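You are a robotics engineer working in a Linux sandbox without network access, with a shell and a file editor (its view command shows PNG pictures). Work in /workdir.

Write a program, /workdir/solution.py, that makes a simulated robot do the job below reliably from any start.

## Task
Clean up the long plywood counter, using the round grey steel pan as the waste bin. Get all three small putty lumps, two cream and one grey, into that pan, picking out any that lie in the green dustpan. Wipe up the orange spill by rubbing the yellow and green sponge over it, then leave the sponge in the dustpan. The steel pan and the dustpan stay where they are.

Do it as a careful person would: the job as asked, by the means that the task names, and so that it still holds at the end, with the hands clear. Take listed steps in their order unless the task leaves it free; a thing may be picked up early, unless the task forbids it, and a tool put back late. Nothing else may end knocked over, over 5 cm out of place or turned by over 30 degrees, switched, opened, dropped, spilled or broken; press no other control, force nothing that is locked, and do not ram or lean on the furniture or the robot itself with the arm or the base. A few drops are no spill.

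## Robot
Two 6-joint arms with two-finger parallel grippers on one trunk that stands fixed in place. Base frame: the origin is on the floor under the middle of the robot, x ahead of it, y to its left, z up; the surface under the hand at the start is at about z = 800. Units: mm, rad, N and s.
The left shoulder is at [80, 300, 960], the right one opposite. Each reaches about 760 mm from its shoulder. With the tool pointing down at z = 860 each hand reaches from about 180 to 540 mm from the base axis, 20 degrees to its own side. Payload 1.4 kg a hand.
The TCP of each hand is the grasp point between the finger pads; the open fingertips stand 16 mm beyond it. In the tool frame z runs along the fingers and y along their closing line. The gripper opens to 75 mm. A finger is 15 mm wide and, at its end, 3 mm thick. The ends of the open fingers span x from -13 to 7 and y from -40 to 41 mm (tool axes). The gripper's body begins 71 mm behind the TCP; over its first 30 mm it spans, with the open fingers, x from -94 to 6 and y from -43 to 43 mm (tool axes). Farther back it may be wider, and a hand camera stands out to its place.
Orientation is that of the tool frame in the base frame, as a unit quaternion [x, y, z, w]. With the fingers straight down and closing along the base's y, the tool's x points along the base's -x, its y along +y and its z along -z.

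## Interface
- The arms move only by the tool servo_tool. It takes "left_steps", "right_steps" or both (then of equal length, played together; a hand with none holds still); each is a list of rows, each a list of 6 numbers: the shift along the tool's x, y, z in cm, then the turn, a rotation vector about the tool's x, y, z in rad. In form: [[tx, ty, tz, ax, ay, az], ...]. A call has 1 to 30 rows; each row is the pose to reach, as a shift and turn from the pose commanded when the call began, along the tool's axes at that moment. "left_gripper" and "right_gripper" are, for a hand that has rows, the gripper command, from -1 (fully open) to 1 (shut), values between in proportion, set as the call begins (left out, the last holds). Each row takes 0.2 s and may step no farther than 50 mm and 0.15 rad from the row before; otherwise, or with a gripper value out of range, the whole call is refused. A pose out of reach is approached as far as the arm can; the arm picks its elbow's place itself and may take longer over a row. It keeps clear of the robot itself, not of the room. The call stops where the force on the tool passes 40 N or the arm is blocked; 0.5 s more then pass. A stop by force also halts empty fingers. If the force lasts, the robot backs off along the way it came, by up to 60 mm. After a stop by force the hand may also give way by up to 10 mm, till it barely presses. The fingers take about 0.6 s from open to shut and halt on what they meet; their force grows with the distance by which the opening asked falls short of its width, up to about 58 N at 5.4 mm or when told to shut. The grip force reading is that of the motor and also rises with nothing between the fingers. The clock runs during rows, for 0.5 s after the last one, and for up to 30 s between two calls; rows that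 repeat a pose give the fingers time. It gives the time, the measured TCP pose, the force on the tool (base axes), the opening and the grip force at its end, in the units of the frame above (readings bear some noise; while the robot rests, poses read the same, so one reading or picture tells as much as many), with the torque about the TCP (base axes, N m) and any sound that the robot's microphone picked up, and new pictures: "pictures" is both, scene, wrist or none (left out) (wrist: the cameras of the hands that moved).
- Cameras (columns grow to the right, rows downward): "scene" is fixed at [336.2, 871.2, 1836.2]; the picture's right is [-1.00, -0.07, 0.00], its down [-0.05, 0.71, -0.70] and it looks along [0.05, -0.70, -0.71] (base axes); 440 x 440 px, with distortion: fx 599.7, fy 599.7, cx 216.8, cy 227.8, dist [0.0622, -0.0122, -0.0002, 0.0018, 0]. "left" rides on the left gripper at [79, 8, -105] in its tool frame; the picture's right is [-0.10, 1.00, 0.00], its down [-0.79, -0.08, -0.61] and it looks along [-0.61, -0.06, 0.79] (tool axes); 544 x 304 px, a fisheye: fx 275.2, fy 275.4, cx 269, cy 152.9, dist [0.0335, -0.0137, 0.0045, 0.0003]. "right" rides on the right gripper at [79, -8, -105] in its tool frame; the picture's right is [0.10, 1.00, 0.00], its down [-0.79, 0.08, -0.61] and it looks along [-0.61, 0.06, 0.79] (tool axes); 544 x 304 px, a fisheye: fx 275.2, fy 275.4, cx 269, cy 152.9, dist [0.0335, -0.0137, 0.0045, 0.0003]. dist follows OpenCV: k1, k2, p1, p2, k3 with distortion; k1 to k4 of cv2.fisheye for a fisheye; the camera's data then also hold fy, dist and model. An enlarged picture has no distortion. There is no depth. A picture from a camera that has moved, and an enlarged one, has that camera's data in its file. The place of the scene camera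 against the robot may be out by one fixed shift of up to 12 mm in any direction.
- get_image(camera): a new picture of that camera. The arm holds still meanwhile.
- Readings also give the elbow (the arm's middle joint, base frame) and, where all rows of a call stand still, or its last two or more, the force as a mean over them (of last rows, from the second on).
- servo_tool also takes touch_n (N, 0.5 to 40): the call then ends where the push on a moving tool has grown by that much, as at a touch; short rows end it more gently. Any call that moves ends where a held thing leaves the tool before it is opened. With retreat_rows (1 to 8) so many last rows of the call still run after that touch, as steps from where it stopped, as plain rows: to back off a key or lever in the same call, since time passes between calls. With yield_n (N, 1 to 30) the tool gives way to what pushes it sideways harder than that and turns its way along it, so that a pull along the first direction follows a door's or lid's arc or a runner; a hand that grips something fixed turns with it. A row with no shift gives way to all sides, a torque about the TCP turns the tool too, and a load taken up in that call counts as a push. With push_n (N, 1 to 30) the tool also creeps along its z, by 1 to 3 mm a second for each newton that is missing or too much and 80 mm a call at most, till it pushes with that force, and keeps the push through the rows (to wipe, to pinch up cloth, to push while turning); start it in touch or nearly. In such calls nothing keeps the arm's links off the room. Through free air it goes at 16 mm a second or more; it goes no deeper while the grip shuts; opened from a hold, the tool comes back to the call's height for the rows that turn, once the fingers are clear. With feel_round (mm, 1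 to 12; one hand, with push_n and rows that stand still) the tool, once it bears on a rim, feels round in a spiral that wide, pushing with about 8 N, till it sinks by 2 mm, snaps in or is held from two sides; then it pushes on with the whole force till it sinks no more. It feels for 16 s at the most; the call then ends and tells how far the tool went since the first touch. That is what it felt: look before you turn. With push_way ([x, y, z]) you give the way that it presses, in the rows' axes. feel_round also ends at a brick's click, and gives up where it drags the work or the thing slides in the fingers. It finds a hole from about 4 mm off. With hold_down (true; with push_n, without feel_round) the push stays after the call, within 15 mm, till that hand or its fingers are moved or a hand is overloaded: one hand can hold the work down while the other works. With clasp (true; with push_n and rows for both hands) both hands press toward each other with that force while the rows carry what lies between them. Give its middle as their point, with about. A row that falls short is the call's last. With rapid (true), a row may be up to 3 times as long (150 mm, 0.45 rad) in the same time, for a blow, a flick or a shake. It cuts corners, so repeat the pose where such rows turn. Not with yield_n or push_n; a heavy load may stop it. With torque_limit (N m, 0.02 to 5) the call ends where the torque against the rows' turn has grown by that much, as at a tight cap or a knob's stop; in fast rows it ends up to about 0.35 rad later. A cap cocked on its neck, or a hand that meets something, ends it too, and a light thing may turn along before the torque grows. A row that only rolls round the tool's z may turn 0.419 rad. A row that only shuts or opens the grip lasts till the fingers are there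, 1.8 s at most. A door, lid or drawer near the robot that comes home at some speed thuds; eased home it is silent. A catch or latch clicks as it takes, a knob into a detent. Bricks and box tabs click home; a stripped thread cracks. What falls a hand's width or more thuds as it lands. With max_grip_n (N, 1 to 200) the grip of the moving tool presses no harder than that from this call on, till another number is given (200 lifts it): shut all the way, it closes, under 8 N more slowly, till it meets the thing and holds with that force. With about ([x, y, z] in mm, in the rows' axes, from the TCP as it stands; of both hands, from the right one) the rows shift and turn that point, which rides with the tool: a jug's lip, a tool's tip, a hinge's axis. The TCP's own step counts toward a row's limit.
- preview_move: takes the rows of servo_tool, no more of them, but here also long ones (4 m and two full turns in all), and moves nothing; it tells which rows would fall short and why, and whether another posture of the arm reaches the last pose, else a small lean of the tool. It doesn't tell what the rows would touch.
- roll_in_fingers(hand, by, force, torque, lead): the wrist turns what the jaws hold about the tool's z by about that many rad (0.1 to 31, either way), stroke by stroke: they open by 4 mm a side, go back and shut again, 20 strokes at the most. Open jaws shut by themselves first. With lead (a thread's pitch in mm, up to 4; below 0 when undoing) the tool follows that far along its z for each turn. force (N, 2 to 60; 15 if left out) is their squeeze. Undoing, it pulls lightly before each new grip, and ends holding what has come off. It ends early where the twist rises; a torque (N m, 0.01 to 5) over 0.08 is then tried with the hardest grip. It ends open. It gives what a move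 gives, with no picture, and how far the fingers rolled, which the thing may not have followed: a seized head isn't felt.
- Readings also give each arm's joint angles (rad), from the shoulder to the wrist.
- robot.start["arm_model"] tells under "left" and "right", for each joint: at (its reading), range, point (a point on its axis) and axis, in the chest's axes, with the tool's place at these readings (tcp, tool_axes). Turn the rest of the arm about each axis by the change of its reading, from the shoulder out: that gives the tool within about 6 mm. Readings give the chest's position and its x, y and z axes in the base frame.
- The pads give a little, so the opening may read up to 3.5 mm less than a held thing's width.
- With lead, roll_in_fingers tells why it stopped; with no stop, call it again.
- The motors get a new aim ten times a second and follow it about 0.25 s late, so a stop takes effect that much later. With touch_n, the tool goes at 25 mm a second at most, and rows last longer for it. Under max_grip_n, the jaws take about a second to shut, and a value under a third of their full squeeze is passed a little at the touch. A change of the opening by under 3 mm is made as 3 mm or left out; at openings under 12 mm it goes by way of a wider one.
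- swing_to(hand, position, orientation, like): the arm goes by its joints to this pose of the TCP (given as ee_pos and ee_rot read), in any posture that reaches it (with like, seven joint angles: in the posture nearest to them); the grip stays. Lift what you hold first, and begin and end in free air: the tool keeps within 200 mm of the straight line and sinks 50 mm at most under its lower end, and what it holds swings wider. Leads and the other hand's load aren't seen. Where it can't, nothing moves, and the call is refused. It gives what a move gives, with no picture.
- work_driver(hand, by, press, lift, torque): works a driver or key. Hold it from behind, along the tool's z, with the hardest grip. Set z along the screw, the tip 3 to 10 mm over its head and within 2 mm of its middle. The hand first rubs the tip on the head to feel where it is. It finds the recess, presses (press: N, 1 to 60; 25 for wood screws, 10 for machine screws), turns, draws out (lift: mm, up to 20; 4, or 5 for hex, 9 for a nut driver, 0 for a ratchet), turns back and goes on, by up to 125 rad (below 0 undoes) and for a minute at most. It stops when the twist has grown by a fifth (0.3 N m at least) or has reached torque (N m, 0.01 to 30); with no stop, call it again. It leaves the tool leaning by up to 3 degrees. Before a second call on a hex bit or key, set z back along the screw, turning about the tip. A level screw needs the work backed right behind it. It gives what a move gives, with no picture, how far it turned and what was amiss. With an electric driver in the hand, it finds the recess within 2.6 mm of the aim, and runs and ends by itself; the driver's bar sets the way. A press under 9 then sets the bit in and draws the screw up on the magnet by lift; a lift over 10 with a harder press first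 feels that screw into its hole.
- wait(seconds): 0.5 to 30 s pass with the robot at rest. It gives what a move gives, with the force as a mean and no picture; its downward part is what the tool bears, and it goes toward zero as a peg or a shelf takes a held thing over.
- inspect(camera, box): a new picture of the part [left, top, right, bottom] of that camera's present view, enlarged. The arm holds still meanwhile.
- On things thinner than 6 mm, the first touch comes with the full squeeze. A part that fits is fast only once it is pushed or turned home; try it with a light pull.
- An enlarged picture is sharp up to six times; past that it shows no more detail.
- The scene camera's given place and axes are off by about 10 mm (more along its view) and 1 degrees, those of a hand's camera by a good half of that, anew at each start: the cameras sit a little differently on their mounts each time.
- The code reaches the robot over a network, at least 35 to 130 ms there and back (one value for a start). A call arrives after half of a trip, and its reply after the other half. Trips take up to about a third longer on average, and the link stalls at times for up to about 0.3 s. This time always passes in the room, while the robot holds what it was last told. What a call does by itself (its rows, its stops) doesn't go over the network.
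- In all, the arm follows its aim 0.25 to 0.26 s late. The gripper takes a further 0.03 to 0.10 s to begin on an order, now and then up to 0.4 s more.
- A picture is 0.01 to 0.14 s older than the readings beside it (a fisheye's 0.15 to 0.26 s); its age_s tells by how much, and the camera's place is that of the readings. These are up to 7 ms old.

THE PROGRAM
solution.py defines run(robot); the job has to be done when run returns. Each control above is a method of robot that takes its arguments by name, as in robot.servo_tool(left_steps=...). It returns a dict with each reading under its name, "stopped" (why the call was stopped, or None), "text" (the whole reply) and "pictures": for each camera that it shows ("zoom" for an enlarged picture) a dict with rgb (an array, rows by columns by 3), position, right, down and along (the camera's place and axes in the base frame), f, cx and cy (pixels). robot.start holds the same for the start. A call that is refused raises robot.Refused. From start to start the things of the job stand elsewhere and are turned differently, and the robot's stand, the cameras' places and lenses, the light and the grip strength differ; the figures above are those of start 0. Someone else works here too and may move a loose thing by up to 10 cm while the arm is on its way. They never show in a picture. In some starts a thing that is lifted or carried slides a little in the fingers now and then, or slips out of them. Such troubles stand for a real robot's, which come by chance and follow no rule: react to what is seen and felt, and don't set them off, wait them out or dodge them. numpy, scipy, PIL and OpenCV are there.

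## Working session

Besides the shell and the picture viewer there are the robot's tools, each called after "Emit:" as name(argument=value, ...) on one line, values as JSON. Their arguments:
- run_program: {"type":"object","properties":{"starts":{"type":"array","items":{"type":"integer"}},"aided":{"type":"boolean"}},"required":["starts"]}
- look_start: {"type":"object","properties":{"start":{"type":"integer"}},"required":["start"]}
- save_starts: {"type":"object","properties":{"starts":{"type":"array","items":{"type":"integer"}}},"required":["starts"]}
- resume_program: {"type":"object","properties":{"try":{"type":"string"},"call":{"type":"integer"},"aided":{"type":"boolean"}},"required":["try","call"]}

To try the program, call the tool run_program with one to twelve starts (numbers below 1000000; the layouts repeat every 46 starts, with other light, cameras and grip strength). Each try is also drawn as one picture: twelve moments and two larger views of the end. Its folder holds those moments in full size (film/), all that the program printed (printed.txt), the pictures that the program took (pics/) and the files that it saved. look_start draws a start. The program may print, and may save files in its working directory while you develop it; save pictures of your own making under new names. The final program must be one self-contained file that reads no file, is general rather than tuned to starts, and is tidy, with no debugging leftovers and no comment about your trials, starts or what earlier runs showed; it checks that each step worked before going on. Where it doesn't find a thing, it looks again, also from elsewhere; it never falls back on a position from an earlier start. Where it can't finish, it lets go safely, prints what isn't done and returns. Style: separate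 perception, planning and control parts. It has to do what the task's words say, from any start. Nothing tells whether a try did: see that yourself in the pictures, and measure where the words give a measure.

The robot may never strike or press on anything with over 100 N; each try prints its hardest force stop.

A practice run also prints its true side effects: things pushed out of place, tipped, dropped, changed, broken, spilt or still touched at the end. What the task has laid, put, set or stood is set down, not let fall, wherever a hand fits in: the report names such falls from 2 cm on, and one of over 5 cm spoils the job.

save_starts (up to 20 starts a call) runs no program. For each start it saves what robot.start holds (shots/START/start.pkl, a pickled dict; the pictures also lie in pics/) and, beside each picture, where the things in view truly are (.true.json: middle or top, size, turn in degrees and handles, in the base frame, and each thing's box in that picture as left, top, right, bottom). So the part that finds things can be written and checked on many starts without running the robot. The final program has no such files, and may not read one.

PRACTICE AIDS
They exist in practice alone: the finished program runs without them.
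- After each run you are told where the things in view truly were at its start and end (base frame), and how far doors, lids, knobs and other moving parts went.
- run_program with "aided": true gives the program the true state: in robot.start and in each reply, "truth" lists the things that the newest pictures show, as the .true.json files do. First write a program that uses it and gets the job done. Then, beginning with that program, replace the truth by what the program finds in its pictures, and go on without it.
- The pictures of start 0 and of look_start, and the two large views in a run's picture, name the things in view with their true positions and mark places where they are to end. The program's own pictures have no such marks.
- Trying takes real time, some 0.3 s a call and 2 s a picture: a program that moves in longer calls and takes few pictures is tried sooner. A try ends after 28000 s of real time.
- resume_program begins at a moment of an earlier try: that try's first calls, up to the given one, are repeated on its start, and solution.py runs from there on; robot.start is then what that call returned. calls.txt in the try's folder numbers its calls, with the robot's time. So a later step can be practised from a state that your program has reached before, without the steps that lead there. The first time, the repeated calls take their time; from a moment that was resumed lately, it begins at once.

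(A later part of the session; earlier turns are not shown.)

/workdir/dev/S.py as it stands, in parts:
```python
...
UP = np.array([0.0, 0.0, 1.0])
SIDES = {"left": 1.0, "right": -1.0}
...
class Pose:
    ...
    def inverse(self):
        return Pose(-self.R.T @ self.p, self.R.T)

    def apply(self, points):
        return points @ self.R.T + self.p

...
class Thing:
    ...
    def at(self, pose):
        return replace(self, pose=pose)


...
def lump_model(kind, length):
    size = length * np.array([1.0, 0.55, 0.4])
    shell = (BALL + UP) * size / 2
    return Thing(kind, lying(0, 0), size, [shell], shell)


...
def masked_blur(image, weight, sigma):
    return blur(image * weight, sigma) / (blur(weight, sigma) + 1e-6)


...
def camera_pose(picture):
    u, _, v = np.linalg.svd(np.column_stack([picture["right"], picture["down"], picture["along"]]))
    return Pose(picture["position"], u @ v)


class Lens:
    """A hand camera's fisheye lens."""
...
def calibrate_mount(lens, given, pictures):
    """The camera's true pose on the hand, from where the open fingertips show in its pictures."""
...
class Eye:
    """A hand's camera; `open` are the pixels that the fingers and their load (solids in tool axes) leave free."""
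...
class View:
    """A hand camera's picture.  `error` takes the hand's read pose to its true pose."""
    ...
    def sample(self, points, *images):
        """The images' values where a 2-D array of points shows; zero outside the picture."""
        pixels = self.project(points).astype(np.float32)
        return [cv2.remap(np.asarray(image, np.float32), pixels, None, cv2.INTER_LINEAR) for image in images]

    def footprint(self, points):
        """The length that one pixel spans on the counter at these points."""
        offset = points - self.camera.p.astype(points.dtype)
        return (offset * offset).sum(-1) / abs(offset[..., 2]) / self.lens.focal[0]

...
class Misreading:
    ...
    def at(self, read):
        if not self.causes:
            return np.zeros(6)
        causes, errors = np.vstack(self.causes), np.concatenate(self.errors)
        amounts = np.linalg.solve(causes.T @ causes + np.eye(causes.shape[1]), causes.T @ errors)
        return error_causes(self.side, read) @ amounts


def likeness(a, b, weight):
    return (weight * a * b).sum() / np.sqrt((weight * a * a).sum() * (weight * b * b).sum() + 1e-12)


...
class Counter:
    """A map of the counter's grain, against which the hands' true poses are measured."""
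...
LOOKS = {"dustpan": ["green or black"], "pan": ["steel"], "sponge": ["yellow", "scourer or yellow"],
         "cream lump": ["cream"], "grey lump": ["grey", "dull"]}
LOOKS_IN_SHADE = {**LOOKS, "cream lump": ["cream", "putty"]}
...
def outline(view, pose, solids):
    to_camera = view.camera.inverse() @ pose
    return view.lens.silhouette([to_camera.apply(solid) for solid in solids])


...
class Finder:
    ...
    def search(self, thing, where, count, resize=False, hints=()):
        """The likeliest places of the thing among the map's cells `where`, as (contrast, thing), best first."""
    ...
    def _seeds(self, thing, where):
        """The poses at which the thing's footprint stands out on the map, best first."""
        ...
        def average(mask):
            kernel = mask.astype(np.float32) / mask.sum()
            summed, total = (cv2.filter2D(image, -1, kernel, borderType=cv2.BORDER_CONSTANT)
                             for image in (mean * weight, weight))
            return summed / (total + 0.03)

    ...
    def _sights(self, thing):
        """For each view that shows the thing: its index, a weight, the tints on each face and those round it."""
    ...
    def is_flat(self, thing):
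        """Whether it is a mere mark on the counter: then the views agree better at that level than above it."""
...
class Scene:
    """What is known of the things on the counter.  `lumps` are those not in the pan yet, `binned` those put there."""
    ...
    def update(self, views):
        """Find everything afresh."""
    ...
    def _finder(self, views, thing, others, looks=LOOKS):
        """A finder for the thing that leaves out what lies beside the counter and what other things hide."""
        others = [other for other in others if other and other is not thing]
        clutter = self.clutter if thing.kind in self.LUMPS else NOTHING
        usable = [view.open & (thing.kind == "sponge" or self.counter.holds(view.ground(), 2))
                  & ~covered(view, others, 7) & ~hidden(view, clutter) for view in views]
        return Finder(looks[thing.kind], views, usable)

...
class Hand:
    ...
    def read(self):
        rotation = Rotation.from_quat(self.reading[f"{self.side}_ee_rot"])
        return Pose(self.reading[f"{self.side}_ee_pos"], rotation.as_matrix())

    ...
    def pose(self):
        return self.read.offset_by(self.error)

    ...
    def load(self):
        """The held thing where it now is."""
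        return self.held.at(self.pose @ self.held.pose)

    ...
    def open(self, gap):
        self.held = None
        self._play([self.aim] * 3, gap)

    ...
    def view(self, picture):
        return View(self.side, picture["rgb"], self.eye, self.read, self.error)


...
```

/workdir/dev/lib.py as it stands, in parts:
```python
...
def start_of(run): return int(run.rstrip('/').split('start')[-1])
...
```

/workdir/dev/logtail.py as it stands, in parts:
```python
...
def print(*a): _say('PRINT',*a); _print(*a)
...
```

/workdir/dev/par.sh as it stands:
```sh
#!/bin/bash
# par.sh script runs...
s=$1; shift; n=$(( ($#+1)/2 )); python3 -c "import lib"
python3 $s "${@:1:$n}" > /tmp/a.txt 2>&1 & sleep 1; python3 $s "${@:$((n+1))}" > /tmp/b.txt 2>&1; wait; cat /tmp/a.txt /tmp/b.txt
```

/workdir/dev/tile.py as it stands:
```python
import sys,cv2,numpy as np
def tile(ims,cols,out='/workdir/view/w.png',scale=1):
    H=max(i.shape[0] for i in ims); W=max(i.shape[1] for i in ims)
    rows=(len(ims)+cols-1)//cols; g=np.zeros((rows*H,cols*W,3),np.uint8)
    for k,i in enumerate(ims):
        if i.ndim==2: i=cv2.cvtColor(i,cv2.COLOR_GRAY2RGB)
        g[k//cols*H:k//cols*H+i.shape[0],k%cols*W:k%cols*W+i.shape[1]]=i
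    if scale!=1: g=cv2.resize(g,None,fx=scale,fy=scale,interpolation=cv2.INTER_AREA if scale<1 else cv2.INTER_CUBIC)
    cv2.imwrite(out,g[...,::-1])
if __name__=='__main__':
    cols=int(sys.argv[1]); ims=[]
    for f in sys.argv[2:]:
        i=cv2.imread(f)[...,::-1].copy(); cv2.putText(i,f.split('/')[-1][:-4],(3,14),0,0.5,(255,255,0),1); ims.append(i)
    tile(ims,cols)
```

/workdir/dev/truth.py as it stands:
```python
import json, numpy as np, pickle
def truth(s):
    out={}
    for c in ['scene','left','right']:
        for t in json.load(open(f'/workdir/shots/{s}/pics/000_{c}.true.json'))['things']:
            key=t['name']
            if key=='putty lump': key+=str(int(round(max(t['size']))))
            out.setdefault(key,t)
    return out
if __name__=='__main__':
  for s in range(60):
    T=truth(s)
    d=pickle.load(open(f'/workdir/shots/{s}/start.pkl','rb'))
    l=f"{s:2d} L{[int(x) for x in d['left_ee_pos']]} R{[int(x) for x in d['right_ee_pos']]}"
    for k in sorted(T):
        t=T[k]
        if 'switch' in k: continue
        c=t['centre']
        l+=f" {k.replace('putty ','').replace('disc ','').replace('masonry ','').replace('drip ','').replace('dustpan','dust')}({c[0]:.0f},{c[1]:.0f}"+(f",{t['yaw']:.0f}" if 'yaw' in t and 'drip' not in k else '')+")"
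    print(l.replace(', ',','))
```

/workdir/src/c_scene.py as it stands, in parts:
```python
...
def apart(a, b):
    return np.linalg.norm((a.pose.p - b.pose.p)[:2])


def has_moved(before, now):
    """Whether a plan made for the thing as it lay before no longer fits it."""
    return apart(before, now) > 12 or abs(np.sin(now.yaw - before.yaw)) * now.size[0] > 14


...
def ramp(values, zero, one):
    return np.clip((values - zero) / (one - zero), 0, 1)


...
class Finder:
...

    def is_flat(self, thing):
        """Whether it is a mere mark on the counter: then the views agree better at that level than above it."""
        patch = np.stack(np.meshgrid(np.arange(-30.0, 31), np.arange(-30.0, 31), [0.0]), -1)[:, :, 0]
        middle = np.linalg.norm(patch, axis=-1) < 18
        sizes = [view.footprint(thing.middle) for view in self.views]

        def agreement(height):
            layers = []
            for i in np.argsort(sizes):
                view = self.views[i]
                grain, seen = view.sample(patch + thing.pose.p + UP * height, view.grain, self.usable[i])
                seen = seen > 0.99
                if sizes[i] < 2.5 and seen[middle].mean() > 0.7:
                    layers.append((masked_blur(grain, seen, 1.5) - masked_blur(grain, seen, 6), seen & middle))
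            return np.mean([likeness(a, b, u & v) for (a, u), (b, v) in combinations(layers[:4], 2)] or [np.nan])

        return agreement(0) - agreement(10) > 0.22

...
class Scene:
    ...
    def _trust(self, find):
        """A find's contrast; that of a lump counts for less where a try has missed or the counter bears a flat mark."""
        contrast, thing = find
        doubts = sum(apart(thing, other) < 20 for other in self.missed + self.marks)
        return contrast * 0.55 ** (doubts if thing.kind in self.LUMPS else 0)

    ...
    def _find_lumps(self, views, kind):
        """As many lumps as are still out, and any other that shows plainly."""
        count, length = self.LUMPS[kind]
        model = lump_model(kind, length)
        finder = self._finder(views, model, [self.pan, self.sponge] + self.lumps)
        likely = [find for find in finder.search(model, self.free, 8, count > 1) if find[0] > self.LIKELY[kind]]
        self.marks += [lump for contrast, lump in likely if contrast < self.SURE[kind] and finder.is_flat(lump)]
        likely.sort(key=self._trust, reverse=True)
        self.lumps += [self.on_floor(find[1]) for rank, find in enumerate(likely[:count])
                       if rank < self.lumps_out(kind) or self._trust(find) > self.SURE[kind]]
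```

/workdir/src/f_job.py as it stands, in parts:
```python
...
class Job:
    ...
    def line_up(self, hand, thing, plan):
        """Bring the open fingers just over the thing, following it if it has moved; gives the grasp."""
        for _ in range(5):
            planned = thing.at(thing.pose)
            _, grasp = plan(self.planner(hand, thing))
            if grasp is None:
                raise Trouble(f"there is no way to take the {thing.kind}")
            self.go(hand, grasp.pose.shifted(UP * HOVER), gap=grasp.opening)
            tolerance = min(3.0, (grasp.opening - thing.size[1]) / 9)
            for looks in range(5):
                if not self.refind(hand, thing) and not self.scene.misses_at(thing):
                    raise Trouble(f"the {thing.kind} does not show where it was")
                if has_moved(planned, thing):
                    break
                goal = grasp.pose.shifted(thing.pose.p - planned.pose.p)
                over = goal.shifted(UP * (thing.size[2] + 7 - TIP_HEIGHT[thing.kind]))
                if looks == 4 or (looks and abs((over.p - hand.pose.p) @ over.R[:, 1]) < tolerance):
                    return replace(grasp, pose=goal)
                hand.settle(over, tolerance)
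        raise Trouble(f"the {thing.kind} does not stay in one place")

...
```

View /workdir/view/w.png

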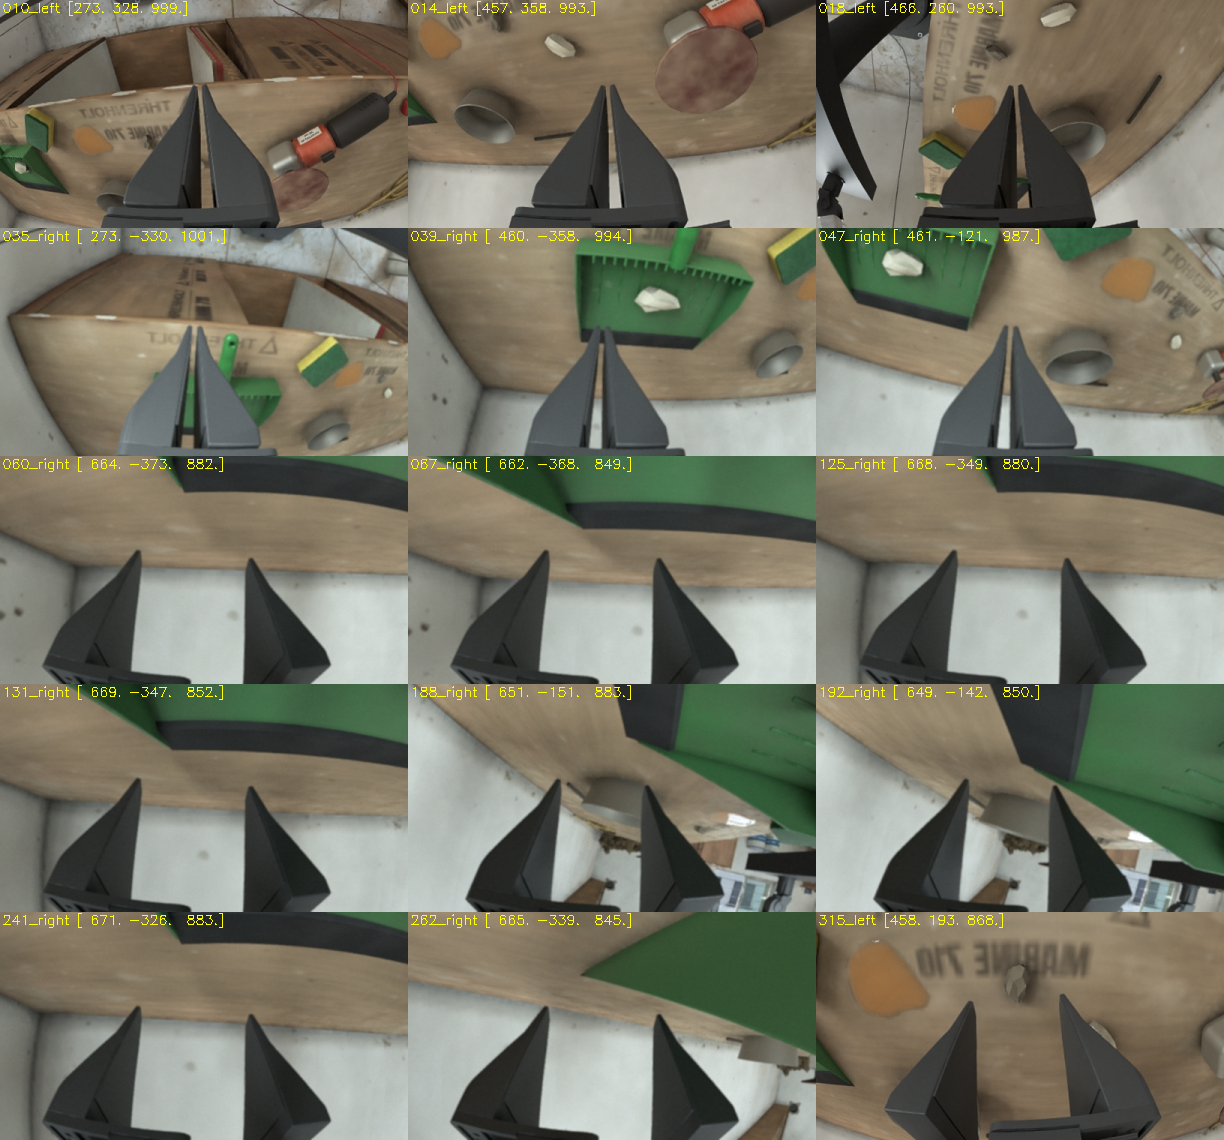

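```bash
cd /workdir/dev; cat > surv.py <<'EOF'
from lib import *
import json,os
from PIL import Image
NOM={s:None for s in SIDES}
def pics(run,n=None):
    out=[]
    for f in sorted(glob.glob(run+'/pics/*_left.json')+glob.glob(run+'/pics/*_right.json'))[:n]:
        d=json.load(open(f)); d['rgb']=np.array(Image.open(f[:-4]+'png').convert('RGB')); d['side']=f[:-5].split('_')[-1]; out.append(d)
    return out
def given(side):
    s=SIDES[side]; u,_,v=np.linalg.svd(np.array([[-.1*s,1,0],[-.79,-.08*s,-.61],[-.61,-.06*s,.79]]).T); return Pose([79.2,7.8*s,-105],u@v)
def survey(run):
    """First survey of a run from its pictures alone; cached: (views, scene after update)."""
    P=pics(run,16); f=run+'/surv.pkl'; old=pickle.load(open(f,'rb')) if os.path.exists(f) else None
    M={};LN={}
    for s in SIDES:
        two=[p for p in P[:4] if p['side']==s]; LN[s]=Lens(two[0]); M[s]=calibrate_mount(LN[s],given(s),two) or given(s)
    E={(s,g):Eye(LN[s],M[s],g) for s in SIDES for g in (75,4)}; V=[]
    for i,p in enumerate(P[2:]):
        s=p['side']; v=View(s,p['rgb'],E[s,75 if i<2 else 4],camera_pose(p)@given(s).inverse(),np.zeros(6)); v.rgb=p['rgb']; V.append(v)
    if old:
        for v,e in zip(V,old[0]): v.error=e
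        return V,old[1]
    sc=Scene(Counter(V)); sc.update(V); pickle.dump(([v.error for v in V],sc),open(f,'wb')); return V,sc
def grey_truth(run):
    d=json.load(open('/workdir/dev/grey.json')); return np.array(d[str(start_of(run)%46)])
EOF
python3 - <<'EOF'
from lib import *
import json
d={}
for s in range(46):
    T=truth(s)
    if 'putty lump36' in T: d[s]=T['putty lump36']['centre'][:2]
    else: print('missing',s)
json.dump(d,open('grey.json','w'))
EOF
cat > t_gr.py <<'EOF'
from surv import *
for run in sys.argv[1:]:
    try: V,sc=survey(run)
    except Exception as e: print(run,'ERR',repr(e)); continue
    T=grey_truth(run); sc.lumps=[l for l in sc.lumps if l.kind!='grey lump']; sc.marks=[]
    model=lump_model('grey lump',36.); F=sc._finder(V,model,[sc.pan,sc.sponge]+sc.lumps)
    R=F.search(model,sc.free,8); o=[]
    for c,t in R[:5]:
        loc=sc.dustpan.pose.inverse().apply(t.pose.p) if sc.dustpan else np.ones(3)*999
        o.append(('*' if np.linalg.norm(t.pose.p[:2]-T)<20 else 'D' if abs(loc[1])<150 and -220<loc[0]<160 else ' ')+f"{c:.2f}{'f' if F.is_flat(t) else ' '}({t.pose.p[0]:.0f},{t.pose.p[1]:.0f})")
    print(run[8:].replace('start',''),*o,flush=True)
EOF
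time python3 t_gr.py ../runs/039_start298488 ../runs/037_start439809; ls -d ../runs/*_start* | wc -l; for r in ../runs/*_start*; do echo -n "$(basename $r):$(ls $r/pics 2>/dev/null| grep -c png) "; done
```

```text
039_298488 D0.32f(452,-294) D0.29f(448,-228)  0.26f(440,128) D0.20f(448,-348) D0.20 (670,-368)
037_439809 *0.37 (339,97)  0.23f(390,81)  0.22f(340,241) D0.18 (622,-420)  0.18f(392,137)
135
004_start0:19 005_start0:7 006_start0:39 007_start0:54 007_start7:54 008_start1:14 008_start12:14 008_start13:14 008_start14:14 008_start15:14 008_start18:14 008_start20:14 008_start28:14 008_start29:14 008_start34:14 008_start43:14 008_start5:14 009_start0:28 010_start0:27 010_start43:28 011_start0:26 011_start34:29 011_start43:29 011_start5:30 012_start0:27 013_start0:46 013_start12:46 013_start15:26 013_start19:29 013_start28:46 013_start3:46 013_start32:46 013_start34:46 014_start1:46 014_start15:46 014_start19:46 014_start2:46 014_start22:46 014_start39:46 014_start7:46 014_start9:46 015_start101:87 015_start102:81 016_start104:171 016_start105:60 016_start121:60 016_start126:63 016_start135:60 016_start97:60 017_start104:8 018_start150:64 018_start151:67 018_start152:67 018_start153:64 018_start154:66 019_start160:127 019_start161:119 019_start162:71 019_start163:265 019_start164:87 021_start255:74 022_start230:60 022_start231:74 022_start232:60 022_start233:60 022_start234:60 023_start236:63 023_start237:60 023_start249:63 023_start257:60 023_start266:60 024_start295:62 024_start303:61 024_start308:60 024_start314:60 024_start315:170 024_start317:60 024_start318:61 025_start315:12 026_start315:4 027_start315:8 028_start315:12 029_start315:4 030_start315:62 030_start330:102 030_start333:62 030_start339:77 030_start340:62 030_start342:62 030_start343:62 031_start340:65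 031_start350:62 031_start352:74 031_start353:62 031_start355:69 031_start357:62 031_start359:62 032_start355:3 033_start324:62 033_start354:62 033_start355:65 033_start362:62 033_start366:63 033_start367:62 033_start376:79 034_start355:1 035_start355:12 036_start355:63 036_start414:68 036_start419:62 036_start426:66 036_start433:62 036_start450:62 036_start453:64 037_start257377:62 037_start302634:66 037_start372192:62 037_start439809:74 037_start453571:62 037_start858423:62 037_start99558:64 038_start131769:66 038_start191817:62 038_start232106:62 038_start28930:81 038_start403022:63 038_start53933:63 038_start630403:64 039_start242814:66 039_start252659:62 039_start290709:62 039_start298488:124 039_start373082:62 039_start379324:65 039_start833854:62 
real	0m52.653s
user	0m57.242s
sys	0m0.361s
```

```bash
cd /workdir/dev; ls -d ../runs/0{21,22,23,24,30,31,33,36,37,38,39}_start* > surveys.txt; wc -l surveys.txt; (time ./par.sh t_gr.py $(cat surveys.txt)) > gr0.txt 2>&1; cat gr0.txt
```

```text
67 surveys.txt
Still running in the background as job /tmp/bash_jobs.1000/d32c68d4fac2 (pid 12687).
```

```bash
cat /workdir/dev/gr0.txt
```

```text
021_255 *0.61 (468,365)  0.30f(443,173)  0.25f(392,339)  0.20f(444,274) D0.18 (667,-321)
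022_230 *0.51 (390,184)  0.24f(438,128) D0.20f(440,-348)  0.19 (808,-454) D0.19f(668,-192)
022_231  0.27f(396,128) *0.26 (414,208) D0.23f(398,-230) D0.20f(396,-347)  0.19f(346,288)
022_232 *0.32 (374,156) D0.26f(400,-228) D0.25f(397,-347)  0.20f(342,288)  0.19 (764,-452)
022_233 *0.37 (338,93) D0.21 (620,-410)  0.21f(388,82)  0.20f(338,242)  0.18f(390,138)
022_234 *0.71 (444,282)  0.32f(389,123) D0.25f(394,-228) D0.22f(392,-348)  0.21f(337,288)
023_236 *0.66 (428,280)  0.22f(390,80) D0.20 (616,-408) D0.20f(392,-396)  0.19f(392,138)
023_237 *0.53 (344,186)  0.21f(388,80) D0.21 (596,-334)  0.19f(391,136) D0.19f(396,-394)
023_249 *0.79 (422,362)  0.37f(343,174) D0.27f(344,-176)  0.24f(293,338) D0.24f(342,-298)
023_257 *0.60 (394,249)  0.26f(390,75) D0.22f(394,-396) D0.21f(396,-280) D0.17 (618,-414)
023_266 *0.42 (444,161) D0.27f(453,-294) D0.24f(450,-230) D0.20f(448,-349) D0.17 (672,-362)
024_295 *0.81 (422,362)  0.37f(343,174)  0.21f(348,255)  0.21f(292,340)  0.16 (713,-413)
024_303 *0.62 (394,248)  0.22f(389,78) D0.21f(396,-398) D0.18 (400,-280)  0.17f(391,135)
024_308 *0.85 (520,227) D0.27f(446,-228)  0.24f(436,128) D0.19f(442,-346) D0.18 (668,-364)
024_314 *0.89 (463,255)  0.25f(390,128) D0.22f(396,-232) D0.21f(392,-348) D0.18 (617,-368)
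024_315 *0.51 (388,202)  0.28f(438,130) D0.21f(446,-229) D0.21f(444,-347)  0.20f(440,186)
024_317 *0.77 (491,136)  0.26f(339,240)  0.25 (349,180)  0.22f(388,78) D0.22 (616,-422)
024_318 *0.55 (514,172)  0.21f(443,74) D0.20f(444,-402) D0.17 (669,-344) D0.15 (668,-422)
030_315 *0.52 (388,202)  0.28f(438,130) D0.22f(446,-226) D0.21f(444,-347)  0.21f(440,186)
030_330 D0.27f(349,-228)  0.26f(340,128) D0.22f(577,-174) D0.21f(570,-376) *0.20 (358,214)
030_333 *0.96 (544,210) D0.22f(438,-394)  0.21f(436,80) D0.18 (662,-420)  0.17f(438,178)
030_339  0.27f(390,123) *0.26 (356,180) D0.25f(396,-230) D0.23f(392,-348)  0.22f(336,288)
030_340 *0.24 (366,179)  0.23f(340,79)  0.21f(290,242) D0.19 (564,-416) D0.15f(344,-391)
030_342 *0.67 (374,244)  0.26f(338,128)  0.25f(288,288)  0.23f(340,184) D0.20f(346,-228)
030_343 *0.82 (496,277)  0.35f(393,172) D0.23f(394,-298)  0.23f(393,232)  0.15 (764,-408)
031_340  0.25f(340,79) *0.25 (366,178) D0.22f(342,-395)  0.20f(290,240) D0.19 (565,-416)
031_350 *0.69 (426,176)  0.31f(344,124) D0.24f(346,-350) D0.23f(348,-230)  0.22f(344,183)
031_352 *0.32 (344,236)  0.25f(343,124) D0.19f(572,-376) D0.19 (350,-230)  0.19 (724,-458)
031_353 *0.48 (404,206) D0.28f(446,-230)  0.25f(440,127)  0.23f(390,288) D0.20f(446,-350)
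031_355 *0.54f(294,320)  0.30f(342,175) D0.26f(348,-300)  0.23f(344,232) D0.19 (350,-180)
031_357 *0.50 (389,172) D0.27f(400,-231)  0.27f(341,290) D0.24f(398,-348)  0.23f(392,128)
031_359 *0.57 (388,248)  0.24f(390,80) D0.23f(394,-395)  0.18f(393,138) D0.18 (616,-416)
033_324 *0.33 (374,156) D0.26f(400,-231)  0.21f(342,287) D0.21f(398,-348)  0.18 (766,-450)
033_354 *0.81 (520,228) D0.29f(446,-226) D0.27f(445,-348)  0.25f(438,128)  0.24f(386,290)
033_355 *0.53f(294,320)  0.28f(341,177) D0.25f(346,-300)  0.22f(343,233)  0.19 (306,48)
033_362 D0.31 (448,-294)  0.26f(438,127) D0.24f(444,-351) D0.24f(444,-230) *0.20 (456,192)
033_366 *0.76 (432,338)  0.32f(386,176) D0.23f(387,-300)  0.22f(389,233) D0.18f(390,-182)
033_367 *0.76 (502,133)  0.26f(389,126) D0.22f(396,-230) D0.21f(394,-348)  0.19f(390,183)
033_376  0.29f(342,122) D0.27f(348,-228) D0.26f(348,-350)  0.22f(288,288) *0.21 (360,214)
036_355 *0.54f(294,320)  0.30f(340,174) D0.26f(348,-300)  0.23f(344,232) D0.18 (350,-180)
036_414 *0.52 (390,184) D0.27f(442,-228) D0.27f(440,-348)  0.24f(439,130) D0.22 (664,-368)
036_419 *0.70 (486,382)  0.28f(439,176) D0.25f(440,-300)  0.23f(440,232) D0.18 (664,-324)
036_426 *0.76 (495,332)  0.24f(438,128) D0.17f(668,-192) D0.17f(441,-349) D0.16 (664,-368)
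036_433 *0.81 (423,362)  0.38f(344,174)  0.31 (344,218) D0.23f(344,-296)  0.23f(294,340)
036_450 *0.41 (444,161) D0.34f(452,-294) D0.26f(450,-230) D0.22f(448,-350) D0.19f(672,-184)
036_453 *0.50 (388,200) D0.35 (450,-294) D0.29f(448,-230)  0.26f(438,126) D0.23f(446,-349)
037_257377 *0.51 (344,186) D0.24f(394,-276) D0.22f(394,-396)  0.21f(338,242)  0.19f(388,81)
037_302634 *0.49 (390,184)  0.26f(438,130) D0.25f(442,-227) D0.23f(440,-348) D0.18 (664,-364)
037_372192 *0.64 (428,280)  0.24f(388,80)  0.23f(340,242) D0.20f(390,-396) D0.19 (614,-416)
037_439809 *0.37 (339,97)  0.23f(390,81)  0.22f(340,241) D0.18 (622,-420)  0.18f(392,137)
037_453571 *0.98 (545,210)  0.28f(386,241)  0.26f(436,80) D0.23f(438,-396) D0.21 (662,-414)
037_858423  0.26f(388,124) D0.25f(390,-348)  0.24f(336,290) D0.22f(394,-230) *0.21 (358,180)
037_99558 *0.48 (404,298)  0.35f(392,172) D0.21f(394,-296)  0.19f(392,234) D0.19f(397,-179)
038_131769 *0.62 (466,364)  0.37f(440,172)  0.28f(390,339) D0.24f(441,-300)  0.19f(440,280)
038_191817 *0.83 (575,159)  0.25f(440,128) D0.24f(448,-229) D0.22f(444,-348) D0.18 (668,-368)
038_232106 *0.43 (444,161) D0.28f(450,-227) D0.27f(452,-294) D0.18 (672,-368)  0.15f(442,224)
038_28930 *0.64 (510,178)  0.42 (726,-78)  0.26f(438,76) D0.17 (664,-426) D0.16f(438,-402)
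038_403022 *0.86 (537,245)  0.30 (392,245)  0.30f(393,124)  0.25f(394,185) D0.25f(400,-230)
038_53933 *0.77 (496,276)  0.30f(391,176)  0.23f(392,232) D0.21f(396,-300)  0.21f(340,337)
038_630403 *0.81 (422,363)  0.34f(344,172) D0.23f(346,-298) D0.18 (349,-182)  0.17f(348,252)
039_242814 *0.65 (383,204) D0.28 (547,-336) D0.26 (570,-412) D0.23f(346,-396) D0.22f(350,-280)
039_252659 *0.63 (392,248)  0.22f(388,79) D0.21 (396,-282) D0.20f(392,-396)  0.17f(390,136)
039_290709 *0.49 (390,171)  0.27f(392,128) D0.25f(400,-230) D0.25f(396,-348)  0.22f(342,288)
039_298488 D0.32f(452,-294) D0.29f(448,-228)  0.26f(440,128) D0.20f(448,-348) D0.20 (670,-368)
039_373082 *0.60 (419,276) D0.26f(446,-396)  0.26f(441,80) D0.19f(672,-234) D0.18 (668,-418)
039_379324  0.29f(340,123) D0.26f(346,-350)  0.25f(287,288) D0.24f(344,-228) *0.21 (359,214)
039_833854 *0.81 (496,332)  0.28f(440,130)  0.25f(390,290) D0.23f(446,-227)  0.20f(441,186)

real	18m8.925s
user	34m0.072s
sys	0m4.784s
```

```bash
cd /workdir/dev; cat > t_gr2.py <<'EOF'
from surv import *
def agree(F,thing,heights,rad=18,s1=1.5,s2=6,nv=4):
    patch = np.stack(np.meshgrid(np.arange(-30.0, 31), np.arange(-30.0, 31), [0.0]), -1)[:, :, 0]
    middle = np.linalg.norm(patch, axis=-1) < rad
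    sizes = [view.footprint(thing.middle) for view in F.views]; out=[]
    for h in heights:
        layers=[]
        for i in np.argsort(sizes):
            v=F.views[i]; g,seen=v.sample(patch+thing.pose.p+UP*h,v.grain,F.usable[i]); seen=seen>.99
            if sizes[i]<2.5 and seen[middle].mean()>.7: layers.append((masked_blur(g,seen,s1)-masked_blur(g,seen,s2),seen&middle))
        out.append(np.mean([likeness(a,b,u&v) for (a,u),(b,v) in combinations(layers[:nv],2)] or [np.nan]))
    return out,len(layers)
def colours(F,t):
    o=[];W=[]
    for i,w,parts,around in F._sights(t):
        v=F.views[i]; m=outline(v,t.pose,t.solids)&F.usable[i]
        o.append([v.light[m].mean(),v.warm[m].mean(),v.green[m].mean(),v.light[m].std(),*parts[0].mean(0),*np.percentile(parts[0],25,0),*np.percentile(around,[35,50,65],0).mean(1)]); W.append(w)
    return np.average(o,0,W) if o else np.zeros(11)
if __name__=='__main__':
  for run in sys.argv[1:]:
    V,sc=survey(run); T=grey_truth(run); sc.lumps=[l for l in sc.lumps if l.kind!='grey lump']
    model=lump_model('grey lump',36.); F=sc._finder(V,model,[sc.pan,sc.sponge]+sc.lumps)
    seeds=F._seeds(model,sc.free); rank=next((i for i,s in enumerate(seeds) if np.linalg.norm(s.p[:2]-T)<22),-1)
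    R=F.search(model,sc.free,12); rows=[]
    for c,t in R:
        if c<.1: continue
        loc=sc.dustpan.pose.inverse().apply(t.pose.p)
        tag='*' if np.linalg.norm(t.pose.p[:2]-T)<20 else 'L' if abs(loc[1])<150 and 90<loc[0]<160 else 'D' if abs(loc[1])<150 and -220<loc[0]<160 else '-'
        a,n=agree(F,t,(0,5,10,15)); rows.append((tag,c,t.pose.p[:2],t.yaw,a,n,colours(F,t)))
    pickle.dump((rank,rows),open(run+'/cands.pkl','wb')); print(run,rank,flush=True)
EOF
python3 - <<'EOF'
import re
L=[l.split()[0] for l in open('/workdir/dev/gr0.txt') if re.match(r'\d{3}_',l) and not re.match(r'\S+ \*(0\.[5-9])',l)]
open('/workdir/dev/weak.txt','w').write('\n'.join('../runs/'+l.replace('_','_start') for l in L)+'\n'); print(len(L))
EOF
time ./par.sh t_gr2.py $(cat weak.txt)
```

```text
22
../runs/022_start231 0
../runs/022_start232 0
../runs/022_start233 0
../runs/023_start266 0
../runs/030_start330 1
../runs/030_start339 0
../runs/030_start340 0
../runs/031_start340 0
../runs/031_start352 0
../runs/031_start353 0
../runs/033_start324 0
../runs/033_start362 1
../runs/033_start376 1
../runs/036_start450 0
../runs/037_start302634 0
../runs/037_start439809 0
../runs/037_start858423 1
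../runs/037_start99558 0
../runs/038_start232106 0
../runs/039_start290709 0
../runs/039_start298488 1
../runs/039_start379324 1
real	1m12.239s
user	2m15.076s
sys	0m1.151s
```

```bash
cd /workdir/dev; cat > t_gr3.py <<'EOF'
import pickle,numpy as np
np.set_printoptions(precision=2,suppress=True,linewidth=220,floatmode='fixed',sign=' ')
A=[]
for run in open('weak.txt').read().split():
    rank,rows=pickle.load(open(run+'/cands.pkl','rb'))
    for r in rows: A.append((run[8:],)+r)
for run,tag,c,p,yaw,a,n,col in A:
    if tag=='*': print(f'{run:18}',tag,f'{c:.2f}',p.round(),np.array(a),n,col)
for t in '-DL':
    X=np.array([[c,*a,a[2]-a[0],*col] for run,tag,c,p,yaw,a,n,col in A if tag==t])
    print(t,len(X),'nan',np.isnan(X[:,1]).sum()); print(np.nanpercentile(X,[2,25,50,75,98],0))
X=np.array([[c,*a,a[2]-a[0],*col] for run,tag,c,p,yaw,a,n,col in A if tag=='*']); print(np.nanpercentile(X,[0,25,50,75,100],0))
EOF
python3 t_gr3.py
```

```text
022_start231       * 0.26 [ 414.00  208.00] [ 0.46  0.50  0.49  0.27] 5 [-0.25 -0.11  0.00  0.15  0.87  1.21  0.76  1.09  0.53  0.68  0.77]
022_start232       * 0.32 [ 374.00  156.00] [ 0.43  0.70  0.77  0.43] 6 [-0.23 -0.10  0.00  0.18  0.71  1.13  0.52  0.97  0.34  0.43  0.57]
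022_start233       * 0.37 [ 338.00   93.00] [ 0.33  0.54  0.45  0.36] 6 [-0.24 -0.11  0.00  0.21  0.77  1.09  0.58  0.87  0.33  0.42  0.53]
023_start266       * 0.42 [ 444.00  161.00] [ 0.64  0.77  0.78  0.56] 6 [-0.32 -0.10  0.00  0.17  0.82  1.26  0.68  1.13  0.37  0.46  0.60]
030_start330       * 0.20 [ 358.00  214.00] [ 0.12  0.41  0.76  0.53] 5 [-0.09 -0.13  0.00  0.14  0.86  1.15  0.71  0.99  0.50  0.65  0.79]
030_start339       * 0.26 [ 356.00  180.00] [ 0.20  0.42  0.77  0.65] 6 [-0.13 -0.12  0.00  0.18  0.80  1.13  0.64  0.98  0.43  0.52  0.66]
030_start340       * 0.24 [ 366.00  179.00] [ 0.37  0.62  0.63  0.33] 5 [-0.21 -0.11 -0.00  0.18  0.84  1.10  0.72  0.92  0.40  0.57  0.74]
031_start340       * 0.25 [ 366.00  178.00] [ 0.37  0.64  0.66  0.36] 6 [-0.19 -0.11 -0.00  0.18  0.84  1.09  0.70  0.89  0.37  0.55  0.73]
031_start352       * 0.32 [ 344.00  236.00] [ 0.27  0.43  0.62  0.37] 5 [-0.09 -0.13 -0.00  0.11  0.87  1.17  0.73  1.04  0.37  0.52  0.69]
031_start353       * 0.48 [ 404.00  206.00] [ 0.39  0.46  0.47  0.31] 5 [-0.21 -0.11  0.00  0.18  0.84  1.22  0.71  1.08  0.39  0.46  0.55]
033_start324       * 0.33 [ 374.00  156.00] [ 0.45  0.67  0.77  0.47] 6 [-0.23 -0.11  0.00  0.20  0.79  1.17  0.61  0.98  0.36  0.46  0.62]
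033_start362       * 0.20 [ 456.00  192.00] [ 0.40  0.58  0.78  0.57] 6 [-0.19 -0.11  0.00  0.15  0.87  1.16  0.76  1.03  0.56  0.72  0.83]
033_start376       * 0.21 [ 360.00  214.00] [ 0.13  0.42  0.77  0.50] 5 [-0.11 -0.13  0.00  0.15  0.86  1.15  0.73  1.00  0.49  0.64  0.78]
036_start450       * 0.41 [ 444.00  161.00] [ 0.63  0.77  0.79  0.55] 6 [-0.30 -0.10  0.00  0.16  0.82  1.27  0.68  1.12  0.37  0.47  0.61]
037_start302634    * 0.49 [ 390.00  184.00] [ 0.55  0.67  0.59  0.36] 5 [-0.26 -0.11  0.00  0.19  0.83  1.22  0.68  1.05  0.37  0.44  0.53]
037_start439809    * 0.37 [ 339.00   97.00] [ 0.36  0.57  0.40  0.23] 6 [-0.29 -0.10  0.00  0.20  0.72  1.13  0.51  0.97  0.33  0.43  0.53]
037_start858423    * 0.21 [ 358.00  180.00] [ 0.19  0.42  0.74  0.61] 6 [-0.15 -0.11  0.00  0.21  0.75  1.08  0.57  0.90  0.42  0.53  0.67]
037_start99558     * 0.48 [ 404.00  298.00] [ 0.70  0.71  0.51  0.21] 3 [-0.20 -0.11  0.00  0.12  0.86  1.28  0.73  1.17  0.30  0.42  0.58]
038_start232106    * 0.43 [ 444.00  161.00] [ 0.57  0.76  0.80  0.54] 6 [-0.30 -0.11  0.00  0.15  0.87  1.29  0.75  1.17  0.38  0.48  0.63]
039_start290709    * 0.49 [ 390.00  171.00] [ 0.65  0.72  0.66  0.44] 4 [-0.27 -0.11  0.00  0.17  0.86  1.31  0.71  1.18  0.39  0.48  0.58]
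039_start298488    * 0.19 [ 458.00  192.00] [ 0.35  0.53  0.74  0.57] 5 [-0.19 -0.11  0.00  0.16  0.83  1.13  0.71  0.99  0.52  0.69  0.80]
039_start379324    * 0.21 [ 359.00  214.00] [ 0.11  0.41  0.79  0.56] 5 [-0.11 -0.13  0.00  0.15  0.87  1.15  0.72  1.00  0.46  0.63  0.78]
- 82 nan 22
[[ 0.12  0.87  0.18 -0.09 -0.24 -1.05 -0.27 -0.10 -0.01  0.02  0.09  0.03  0.02 -0.03 -0.18 -0.15 -0.13]
 [ 0.16  0.97  0.46  0.04 -0.19 -0.94 -0.07 -0.08 -0.01  0.05  0.23  0.55  0.09  0.36  0.00  0.05  0.19]
 [ 0.19  0.98  0.52  0.16  0.09 -0.82  0.02 -0.07 -0.00  0.08  0.31  0.73  0.24  0.54  0.19  0.23  0.28]
 [ 0.23  0.99  0.57  0.28  0.26 -0.70  0.09 -0.07 -0.00  0.11  0.54  0.88  0.48  0.75  0.30  0.40  0.52]
 [ 0.29  1.00  0.64  0.53  0.37 -0.43  0.13 -0.02  0.00  0.12  0.65  1.01  0.58  0.90  0.39  0.52  0.65]]
D 49 nan 0
[[ 0.12  0.17  0.02  0.00 -0.10 -0.94 -0.48 -0.13  0.01  0.07  0.06  0.45 -0.02  0.34 -0.00  0.00  0.08]
 [ 0.20  0.45  0.27  0.08 -0.02 -0.78 -0.41 -0.07  0.02  0.08  0.13  0.58  0.05  0.42  0.02  0.05  0.13]
 [ 0.24  0.79  0.38  0.11  0.03 -0.52 -0.30 -0.05  0.03  0.09  0.27  0.62  0.19  0.51  0.03  0.09  0.20]
 [ 0.26  0.95  0.54  0.20  0.19 -0.34 -0.14 -0.02  0.05  0.11  0.33  0.66  0.26  0.55  0.06  0.14  0.26]
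 [ 0.32  0.97  0.69  0.49  0.35  0.02 -0.09 -0.02  0.16  0.12  0.40  0.71  0.36  0.64  0.11  0.24  0.36]]
L 56 nan 13
[[ 0.15  0.71  0.67  0.24 -0.21 -0.71 -0.78 -0.34 -0.02  0.12  0.11  0.20 -0.00 -0.01 -0.08 -0.00  0.00]
 [ 0.17  0.94  0.81  0.59  0.34 -0.36 -0.72 -0.22 -0.02  0.34  0.13  0.24  0.00  0.00 -0.06  0.00  0.00]
 [ 0.19  0.97  0.87  0.66  0.45 -0.30 -0.68 -0.20 -0.02  0.37  0.14  0.26  0.00  0.00 -0.05  0.00  0.00]
 [ 0.20  0.98  0.89  0.70  0.52 -0.26 -0.62 -0.19 -0.01  0.41  0.15  0.27  0.00  0.01 -0.03  0.00  0.01]
 [ 0.22  0.98  0.97  0.93  0.83 -0.02 -0.56 -0.15 -0.00  0.44  0.19  0.31  0.03  0.04  0.00  0.01  0.03]]
[[ 0.19  0.11  0.41  0.40  0.21 -0.19 -0.32 -0.13 -0.00  0.11  0.71  1.08  0.51  0.87  0.30  0.42  0.53]
 [ 0.22  0.29  0.44  0.60  0.36  0.09 -0.26 -0.11  0.00  0.15  0.81  1.13  0.65  0.97  0.37  0.46  0.58]
 [ 0.32  0.38  0.58  0.74  0.45  0.27 -0.21 -0.11  0.00  0.17  0.84  1.16  0.71  1.00  0.38  0.50  0.64]
 [ 0.41  0.53  0.69  0.77  0.56  0.39 -0.16 -0.11  0.00  0.18  0.86  1.22  0.73  1.09  0.46  0.62  0.76]
 [ 0.49  0.70  0.77  0.80  0.65  0.68 -0.09 -0.10  0.00  0.21  0.87  1.31  0.76  1.18  0.56  0.72  0.83]]
```

```bash
cd /workdir; cp -r src /tmp/src_bak_039; python3 - <<'EOF'
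def edit(p,*pairs):
    s=open(p).read()
    for a,b in pairs:
        assert s.count(a)==1,(p,a,s.count(a))
        s=s.replace(a,b)
    open(p,'w').write(s)
edit('src/c_scene.py',
('''def has_moved(before, now):
    """Whether a plan made for the thing as it lay before no longer fits it."""
    return apart(before, now) > 12 or abs(np.sin(now.yaw - before.yaw)) * now.size[0] > 14
''','''def has_moved(before, now, slack=1.0):
    """Whether a plan made for the thing as it lay before no longer fits it."""
    return apart(before, now) > 12 * slack or abs(np.sin(now.yaw - before.yaw)) * now.size[0] > 14 * slack
'''),
('''    def is_flat(self, thing):
''','''    def fullness(self, thing):
        """How fully the thing has its look where it is put: 1 if it does, 0 if only in patches or at its edges."""
        sights = [(weight, parts[0].mean()) for _, weight, parts, _ in self._sights(thing)]
        level = sum(weight * on for weight, on in sights) / (sum(weight for weight, _ in sights) + 1e-6)
        return ramp(level, 0.3, 0.95)

    def is_flat(self, thing):
'''),
('''        likely = [find for find in finder.search(model, self.free, 8, count > 1) if find[0] > self.LIKELY[kind]]
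''','''        finds = finder.search(model, self.free, 8, count > 1)
        if kind == "grey lump":  # print on the wood and the edges of black things are somewhat grey too
            finds = [(contrast * finder.fullness(lump), lump) for contrast, lump in finds]
        likely = [find for find in finds if find[0] > self.LIKELY[kind]]
'''))
edit('src/f_job.py',
('''        for _ in range(5):
            planned = thing.at(thing.pose)
''','''        for slack in (1.0, 1.0, 1.5, 2.0, 3.0):
            planned = thing.at(thing.pose)
'''),
('if has_moved(planned, thing):','if has_moved(planned, thing, slack):'))
EOF
cd dev; cat > t_gr4.py <<'EOF'
from surv import *
for run in sys.argv[1:]:
    V,sc=survey(run); T=grey_truth(run); sc.lumps=[l for l in sc.lumps if l.kind!='grey lump']; sc.marks=[]
    model=lump_model('grey lump',36.); F=sc._finder(V,model,[sc.pan,sc.sponge]+sc.lumps)
    R=[(c*F.fullness(t),t,F.fullness(t)) for c,t in F.search(model,sc.free,8)]
    sc.marks=[t for c,t,f in R if .05<c<.5 and F.is_flat(t)]; o=[]
    for c,t,f in sorted(R,key=lambda r:-sc._trust(r[:2]))[:3]:
        loc=sc.dustpan.pose.inverse().apply(t.pose.p)
        tag='*' if np.linalg.norm(t.pose.p[:2]-T)<20 else 'L' if abs(loc[1])<150 and 90<loc[0]<160 else 'D' if abs(loc[1])<150 and -220<loc[0]<160 else '-'
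        o.append(f"{tag}{sc._trust((c,t)):.2f}/{c:.2f}/{f:.2f}({t.pose.p[0]:.0f},{t.pose.p[1]:.0f})")
    print(run[8:].replace('start',''),*o,flush=True)
EOF
time ./par.sh t_gr4.py $(cat surveys.txt)
```

```text
021_255 *0.61/0.61/1.00(468,365) -0.09/0.16/0.54(443,173) -0.07/0.13/0.65(444,274)
022_230 *0.51/0.51/1.00(390,184) -0.06/0.11/0.47(438,128) -0.05/0.09/0.63(440,187)
022_231 *0.26/0.26/1.00(414,208) -0.09/0.16/0.58(396,128) -0.05/0.05/0.26(346,288)
022_232 *0.31/0.31/0.96(374,156) -0.04/0.04/0.20(342,288) -0.03/0.06/0.64(396,212)
022_233 *0.36/0.36/0.97(338,93) -0.07/0.14/0.75(390,138) -0.06/0.11/0.51(388,82)
022_234 *0.61/0.61/0.85(444,282) -0.10/0.17/0.54(389,123) -0.08/0.14/0.77(388,185)
023_236 *0.66/0.66/1.00(428,280) -0.08/0.15/0.80(392,138) -0.07/0.13/0.56(390,80)
023_237 *0.53/0.53/1.00(344,186) -0.07/0.13/0.71(391,136) -0.06/0.12/0.55(388,80)
023_249 *0.79/0.79/1.00(422,362) -0.14/0.26/0.70(343,174) D0.06/0.10/0.44(342,-298)
023_257 *0.60/0.60/1.00(394,249) -0.08/0.14/0.53(390,75) -0.04/0.08/0.73(390,166)
023_266 *0.42/0.42/1.00(444,161) -0.05/0.10/0.68(441,223) D0.04/0.04/0.20(448,-349)
024_295 *0.81/0.81/1.00(422,362) -0.13/0.24/0.65(343,174) -0.09/0.16/0.77(348,255)
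024_303 *0.62/0.62/1.00(394,248) -0.07/0.13/0.76(391,135) -0.06/0.11/0.52(389,78)
024_308 *0.84/0.84/0.99(520,227) -0.07/0.13/0.56(436,128) -0.06/0.11/0.75(438,187)
024_314 *0.89/0.89/1.00(463,255) -0.08/0.14/0.55(390,128) -0.07/0.13/0.73(392,185)
024_315 *0.51/0.51/1.00(388,202) -0.08/0.15/0.52(438,130) -0.08/0.14/0.72(440,186)
024_317 *0.77/0.77/1.00(491,136) -0.14/0.14/0.57(349,180) -0.07/0.13/0.80(391,136)
024_318 *0.41/0.41/0.74(514,172) -0.05/0.10/0.45(443,74) D0.03/0.03/0.16(444,-402)
030_315 *0.52/0.52/1.00(388,202) -0.08/0.15/0.71(440,186) -0.08/0.15/0.53(438,130)
030_330 *0.20/0.20/1.00(358,214) -0.09/0.16/0.63(340,128) -0.08/0.14/0.81(342,184)
030_333 *0.96/0.96/1.00(544,210) -0.06/0.12/0.71(438,178) -0.06/0.11/0.69(437,138)
030_339 *0.26/0.26/1.00(356,180) -0.07/0.12/0.46(390,123) -0.05/0.05/0.22(336,288)
030_340 *0.24/0.24/1.00(366,179) -0.07/0.13/0.58(340,79) -0.05/0.10/0.72(344,136)
030_342 *0.67/0.67/1.00(374,244) -0.11/0.20/0.90(340,184) -0.09/0.16/0.64(338,128)
030_343 *0.73/0.73/0.89(496,277) -0.11/0.20/0.59(393,172) -0.10/0.18/0.79(393,232)
031_340 *0.25/0.25/1.00(366,178) -0.08/0.14/0.57(340,79) -0.05/0.10/0.72(344,136)
031_350 *0.69/0.69/1.00(426,176) -0.11/0.19/0.62(344,124) -0.10/0.19/0.87(344,183)
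031_352 *0.32/0.32/1.00(344,236) -0.08/0.14/0.77(345,184) -0.07/0.14/0.54(343,124)
031_353 *0.48/0.48/1.00(404,206) -0.07/0.14/0.54(440,127) -0.07/0.13/0.73(440,185)
031_355 *0.54/0.54/1.00(294,320) -0.09/0.16/0.54(342,175) -0.09/0.16/0.70(344,232)
031_357 *0.50/0.50/1.00(389,172) -0.08/0.15/0.65(392,128) -0.05/0.10/0.36(341,290)
031_359 *0.57/0.57/1.00(388,248) -0.08/0.15/0.82(393,138) -0.07/0.13/0.57(390,80)
033_324 *0.33/0.33/1.00(374,156) -0.06/0.11/0.76(394,222) -0.05/0.10/0.63(394,130)
033_354 *0.73/0.73/0.90(520,228) -0.08/0.14/0.69(440,185) -0.07/0.13/0.51(438,128)
033_355 *0.53/0.53/1.00(294,320) -0.09/0.16/0.71(343,233) -0.08/0.15/0.54(341,177)
033_362 *0.20/0.20/1.00(456,192) -0.07/0.13/0.51(438,127) D0.05/0.05/0.16(448,-294)
033_366 *0.76/0.76/1.00(432,338) -0.11/0.20/0.63(386,176) -0.10/0.17/0.79(389,233)
033_367 *0.63/0.63/0.83(502,133) -0.08/0.15/0.79(390,183) -0.08/0.15/0.57(389,126)
033_376 *0.21/0.21/1.00(360,214) -0.10/0.18/0.60(342,122) -0.07/0.14/0.79(343,184)
036_355 *0.54/0.54/1.00(294,320) -0.09/0.17/0.55(340,174) -0.09/0.16/0.70(344,232)
036_414 *0.52/0.52/1.00(390,184) -0.08/0.14/0.76(440,186) -0.07/0.13/0.55(439,130)
036_419 *0.70/0.70/1.00(486,382) -0.09/0.16/0.56(439,176) -0.09/0.16/0.70(440,232)
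036_426 *0.76/0.76/1.00(495,332) -0.06/0.12/0.49(438,128) -0.05/0.08/0.67(440,222)
036_433 *0.81/0.81/1.00(423,362) -0.27/0.27/0.86(344,218) -0.14/0.25/0.67(344,174)
036_450 *0.41/0.41/1.00(444,161) -0.04/0.08/0.61(441,220) D0.04/0.04/0.18(448,-350)
036_453 *0.50/0.50/1.00(388,200) D0.08/0.08/0.23(450,-294) -0.07/0.13/0.50(438,126)
037_257377 *0.51/0.51/1.00(344,186) -0.06/0.10/0.55(388,81) -0.05/0.09/0.71(390,139)
037_302634 *0.49/0.49/1.00(390,184) -0.07/0.14/0.53(438,130) -0.06/0.11/0.72(440,188)
037_372192 *0.63/0.63/0.99(428,280) -0.08/0.15/0.79(392,138) -0.07/0.13/0.57(388,80)
037_439809 *0.36/0.36/0.96(339,97) -0.07/0.13/0.73(392,137) -0.06/0.11/0.49(390,81)
037_453571 *0.98/0.98/1.00(545,210) -0.08/0.15/0.56(436,80) -0.07/0.13/0.80(437,176)
037_858423 *0.19/0.19/0.94(358,180) -0.06/0.11/0.44(388,124) -0.03/0.05/0.22(336,290)
037_99558 *0.48/0.48/1.00(404,298) -0.11/0.20/0.57(392,172) -0.08/0.14/0.72(392,234)
038_131769 *0.62/0.62/1.00(466,364) -0.13/0.23/0.63(440,172) -0.07/0.13/0.69(440,280)
038_191817 *0.83/0.83/1.00(575,159) -0.07/0.13/0.52(440,128) -0.05/0.08/0.70(442,211)
038_232106 *0.43/0.43/1.00(444,161) -0.06/0.11/0.72(442,224) D0.04/0.04/0.16(450,-227)
038_28930 *0.48/0.48/0.75(510,178) -0.23/0.23/0.54(726,-78) -0.07/0.12/0.47(438,76)
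038_403022 *0.85/0.85/0.99(537,245) -0.14/0.14/0.45(392,245) -0.12/0.21/0.84(394,185)
038_53933 *0.62/0.62/0.81(496,276) -0.09/0.17/0.58(391,176) -0.09/0.17/0.74(392,232)
038_630403 *0.81/0.81/1.00(422,363) -0.11/0.21/0.61(344,172) -0.07/0.12/0.72(348,252)
039_242814 *0.63/0.63/0.96(383,204) -0.06/0.11/0.54(341,78) -0.05/0.10/0.75(344,174)
039_252659 *0.63/0.63/1.00(392,248) -0.07/0.13/0.77(390,136) -0.06/0.11/0.53(388,79)
039_290709 *0.49/0.49/1.00(390,171) -0.10/0.18/0.67(392,128) D0.05/0.10/0.39(396,-348)
039_298488 *0.19/0.19/1.00(458,192) -0.07/0.13/0.51(440,128) D0.04/0.04/0.16(448,-228)
039_373082 *0.59/0.59/0.98(419,276) -0.08/0.14/0.55(441,80) -0.07/0.13/0.78(443,179)
039_379324 *0.21/0.21/1.00(359,214) -0.10/0.18/0.62(340,123) -0.08/0.14/0.83(341,184)
039_833854 *0.81/0.81/1.00(496,332) -0.09/0.17/0.61(440,130) -0.09/0.16/0.79(441,186)
real	2m36.283s
user	4m45.190s
sys	0m2.093s
```

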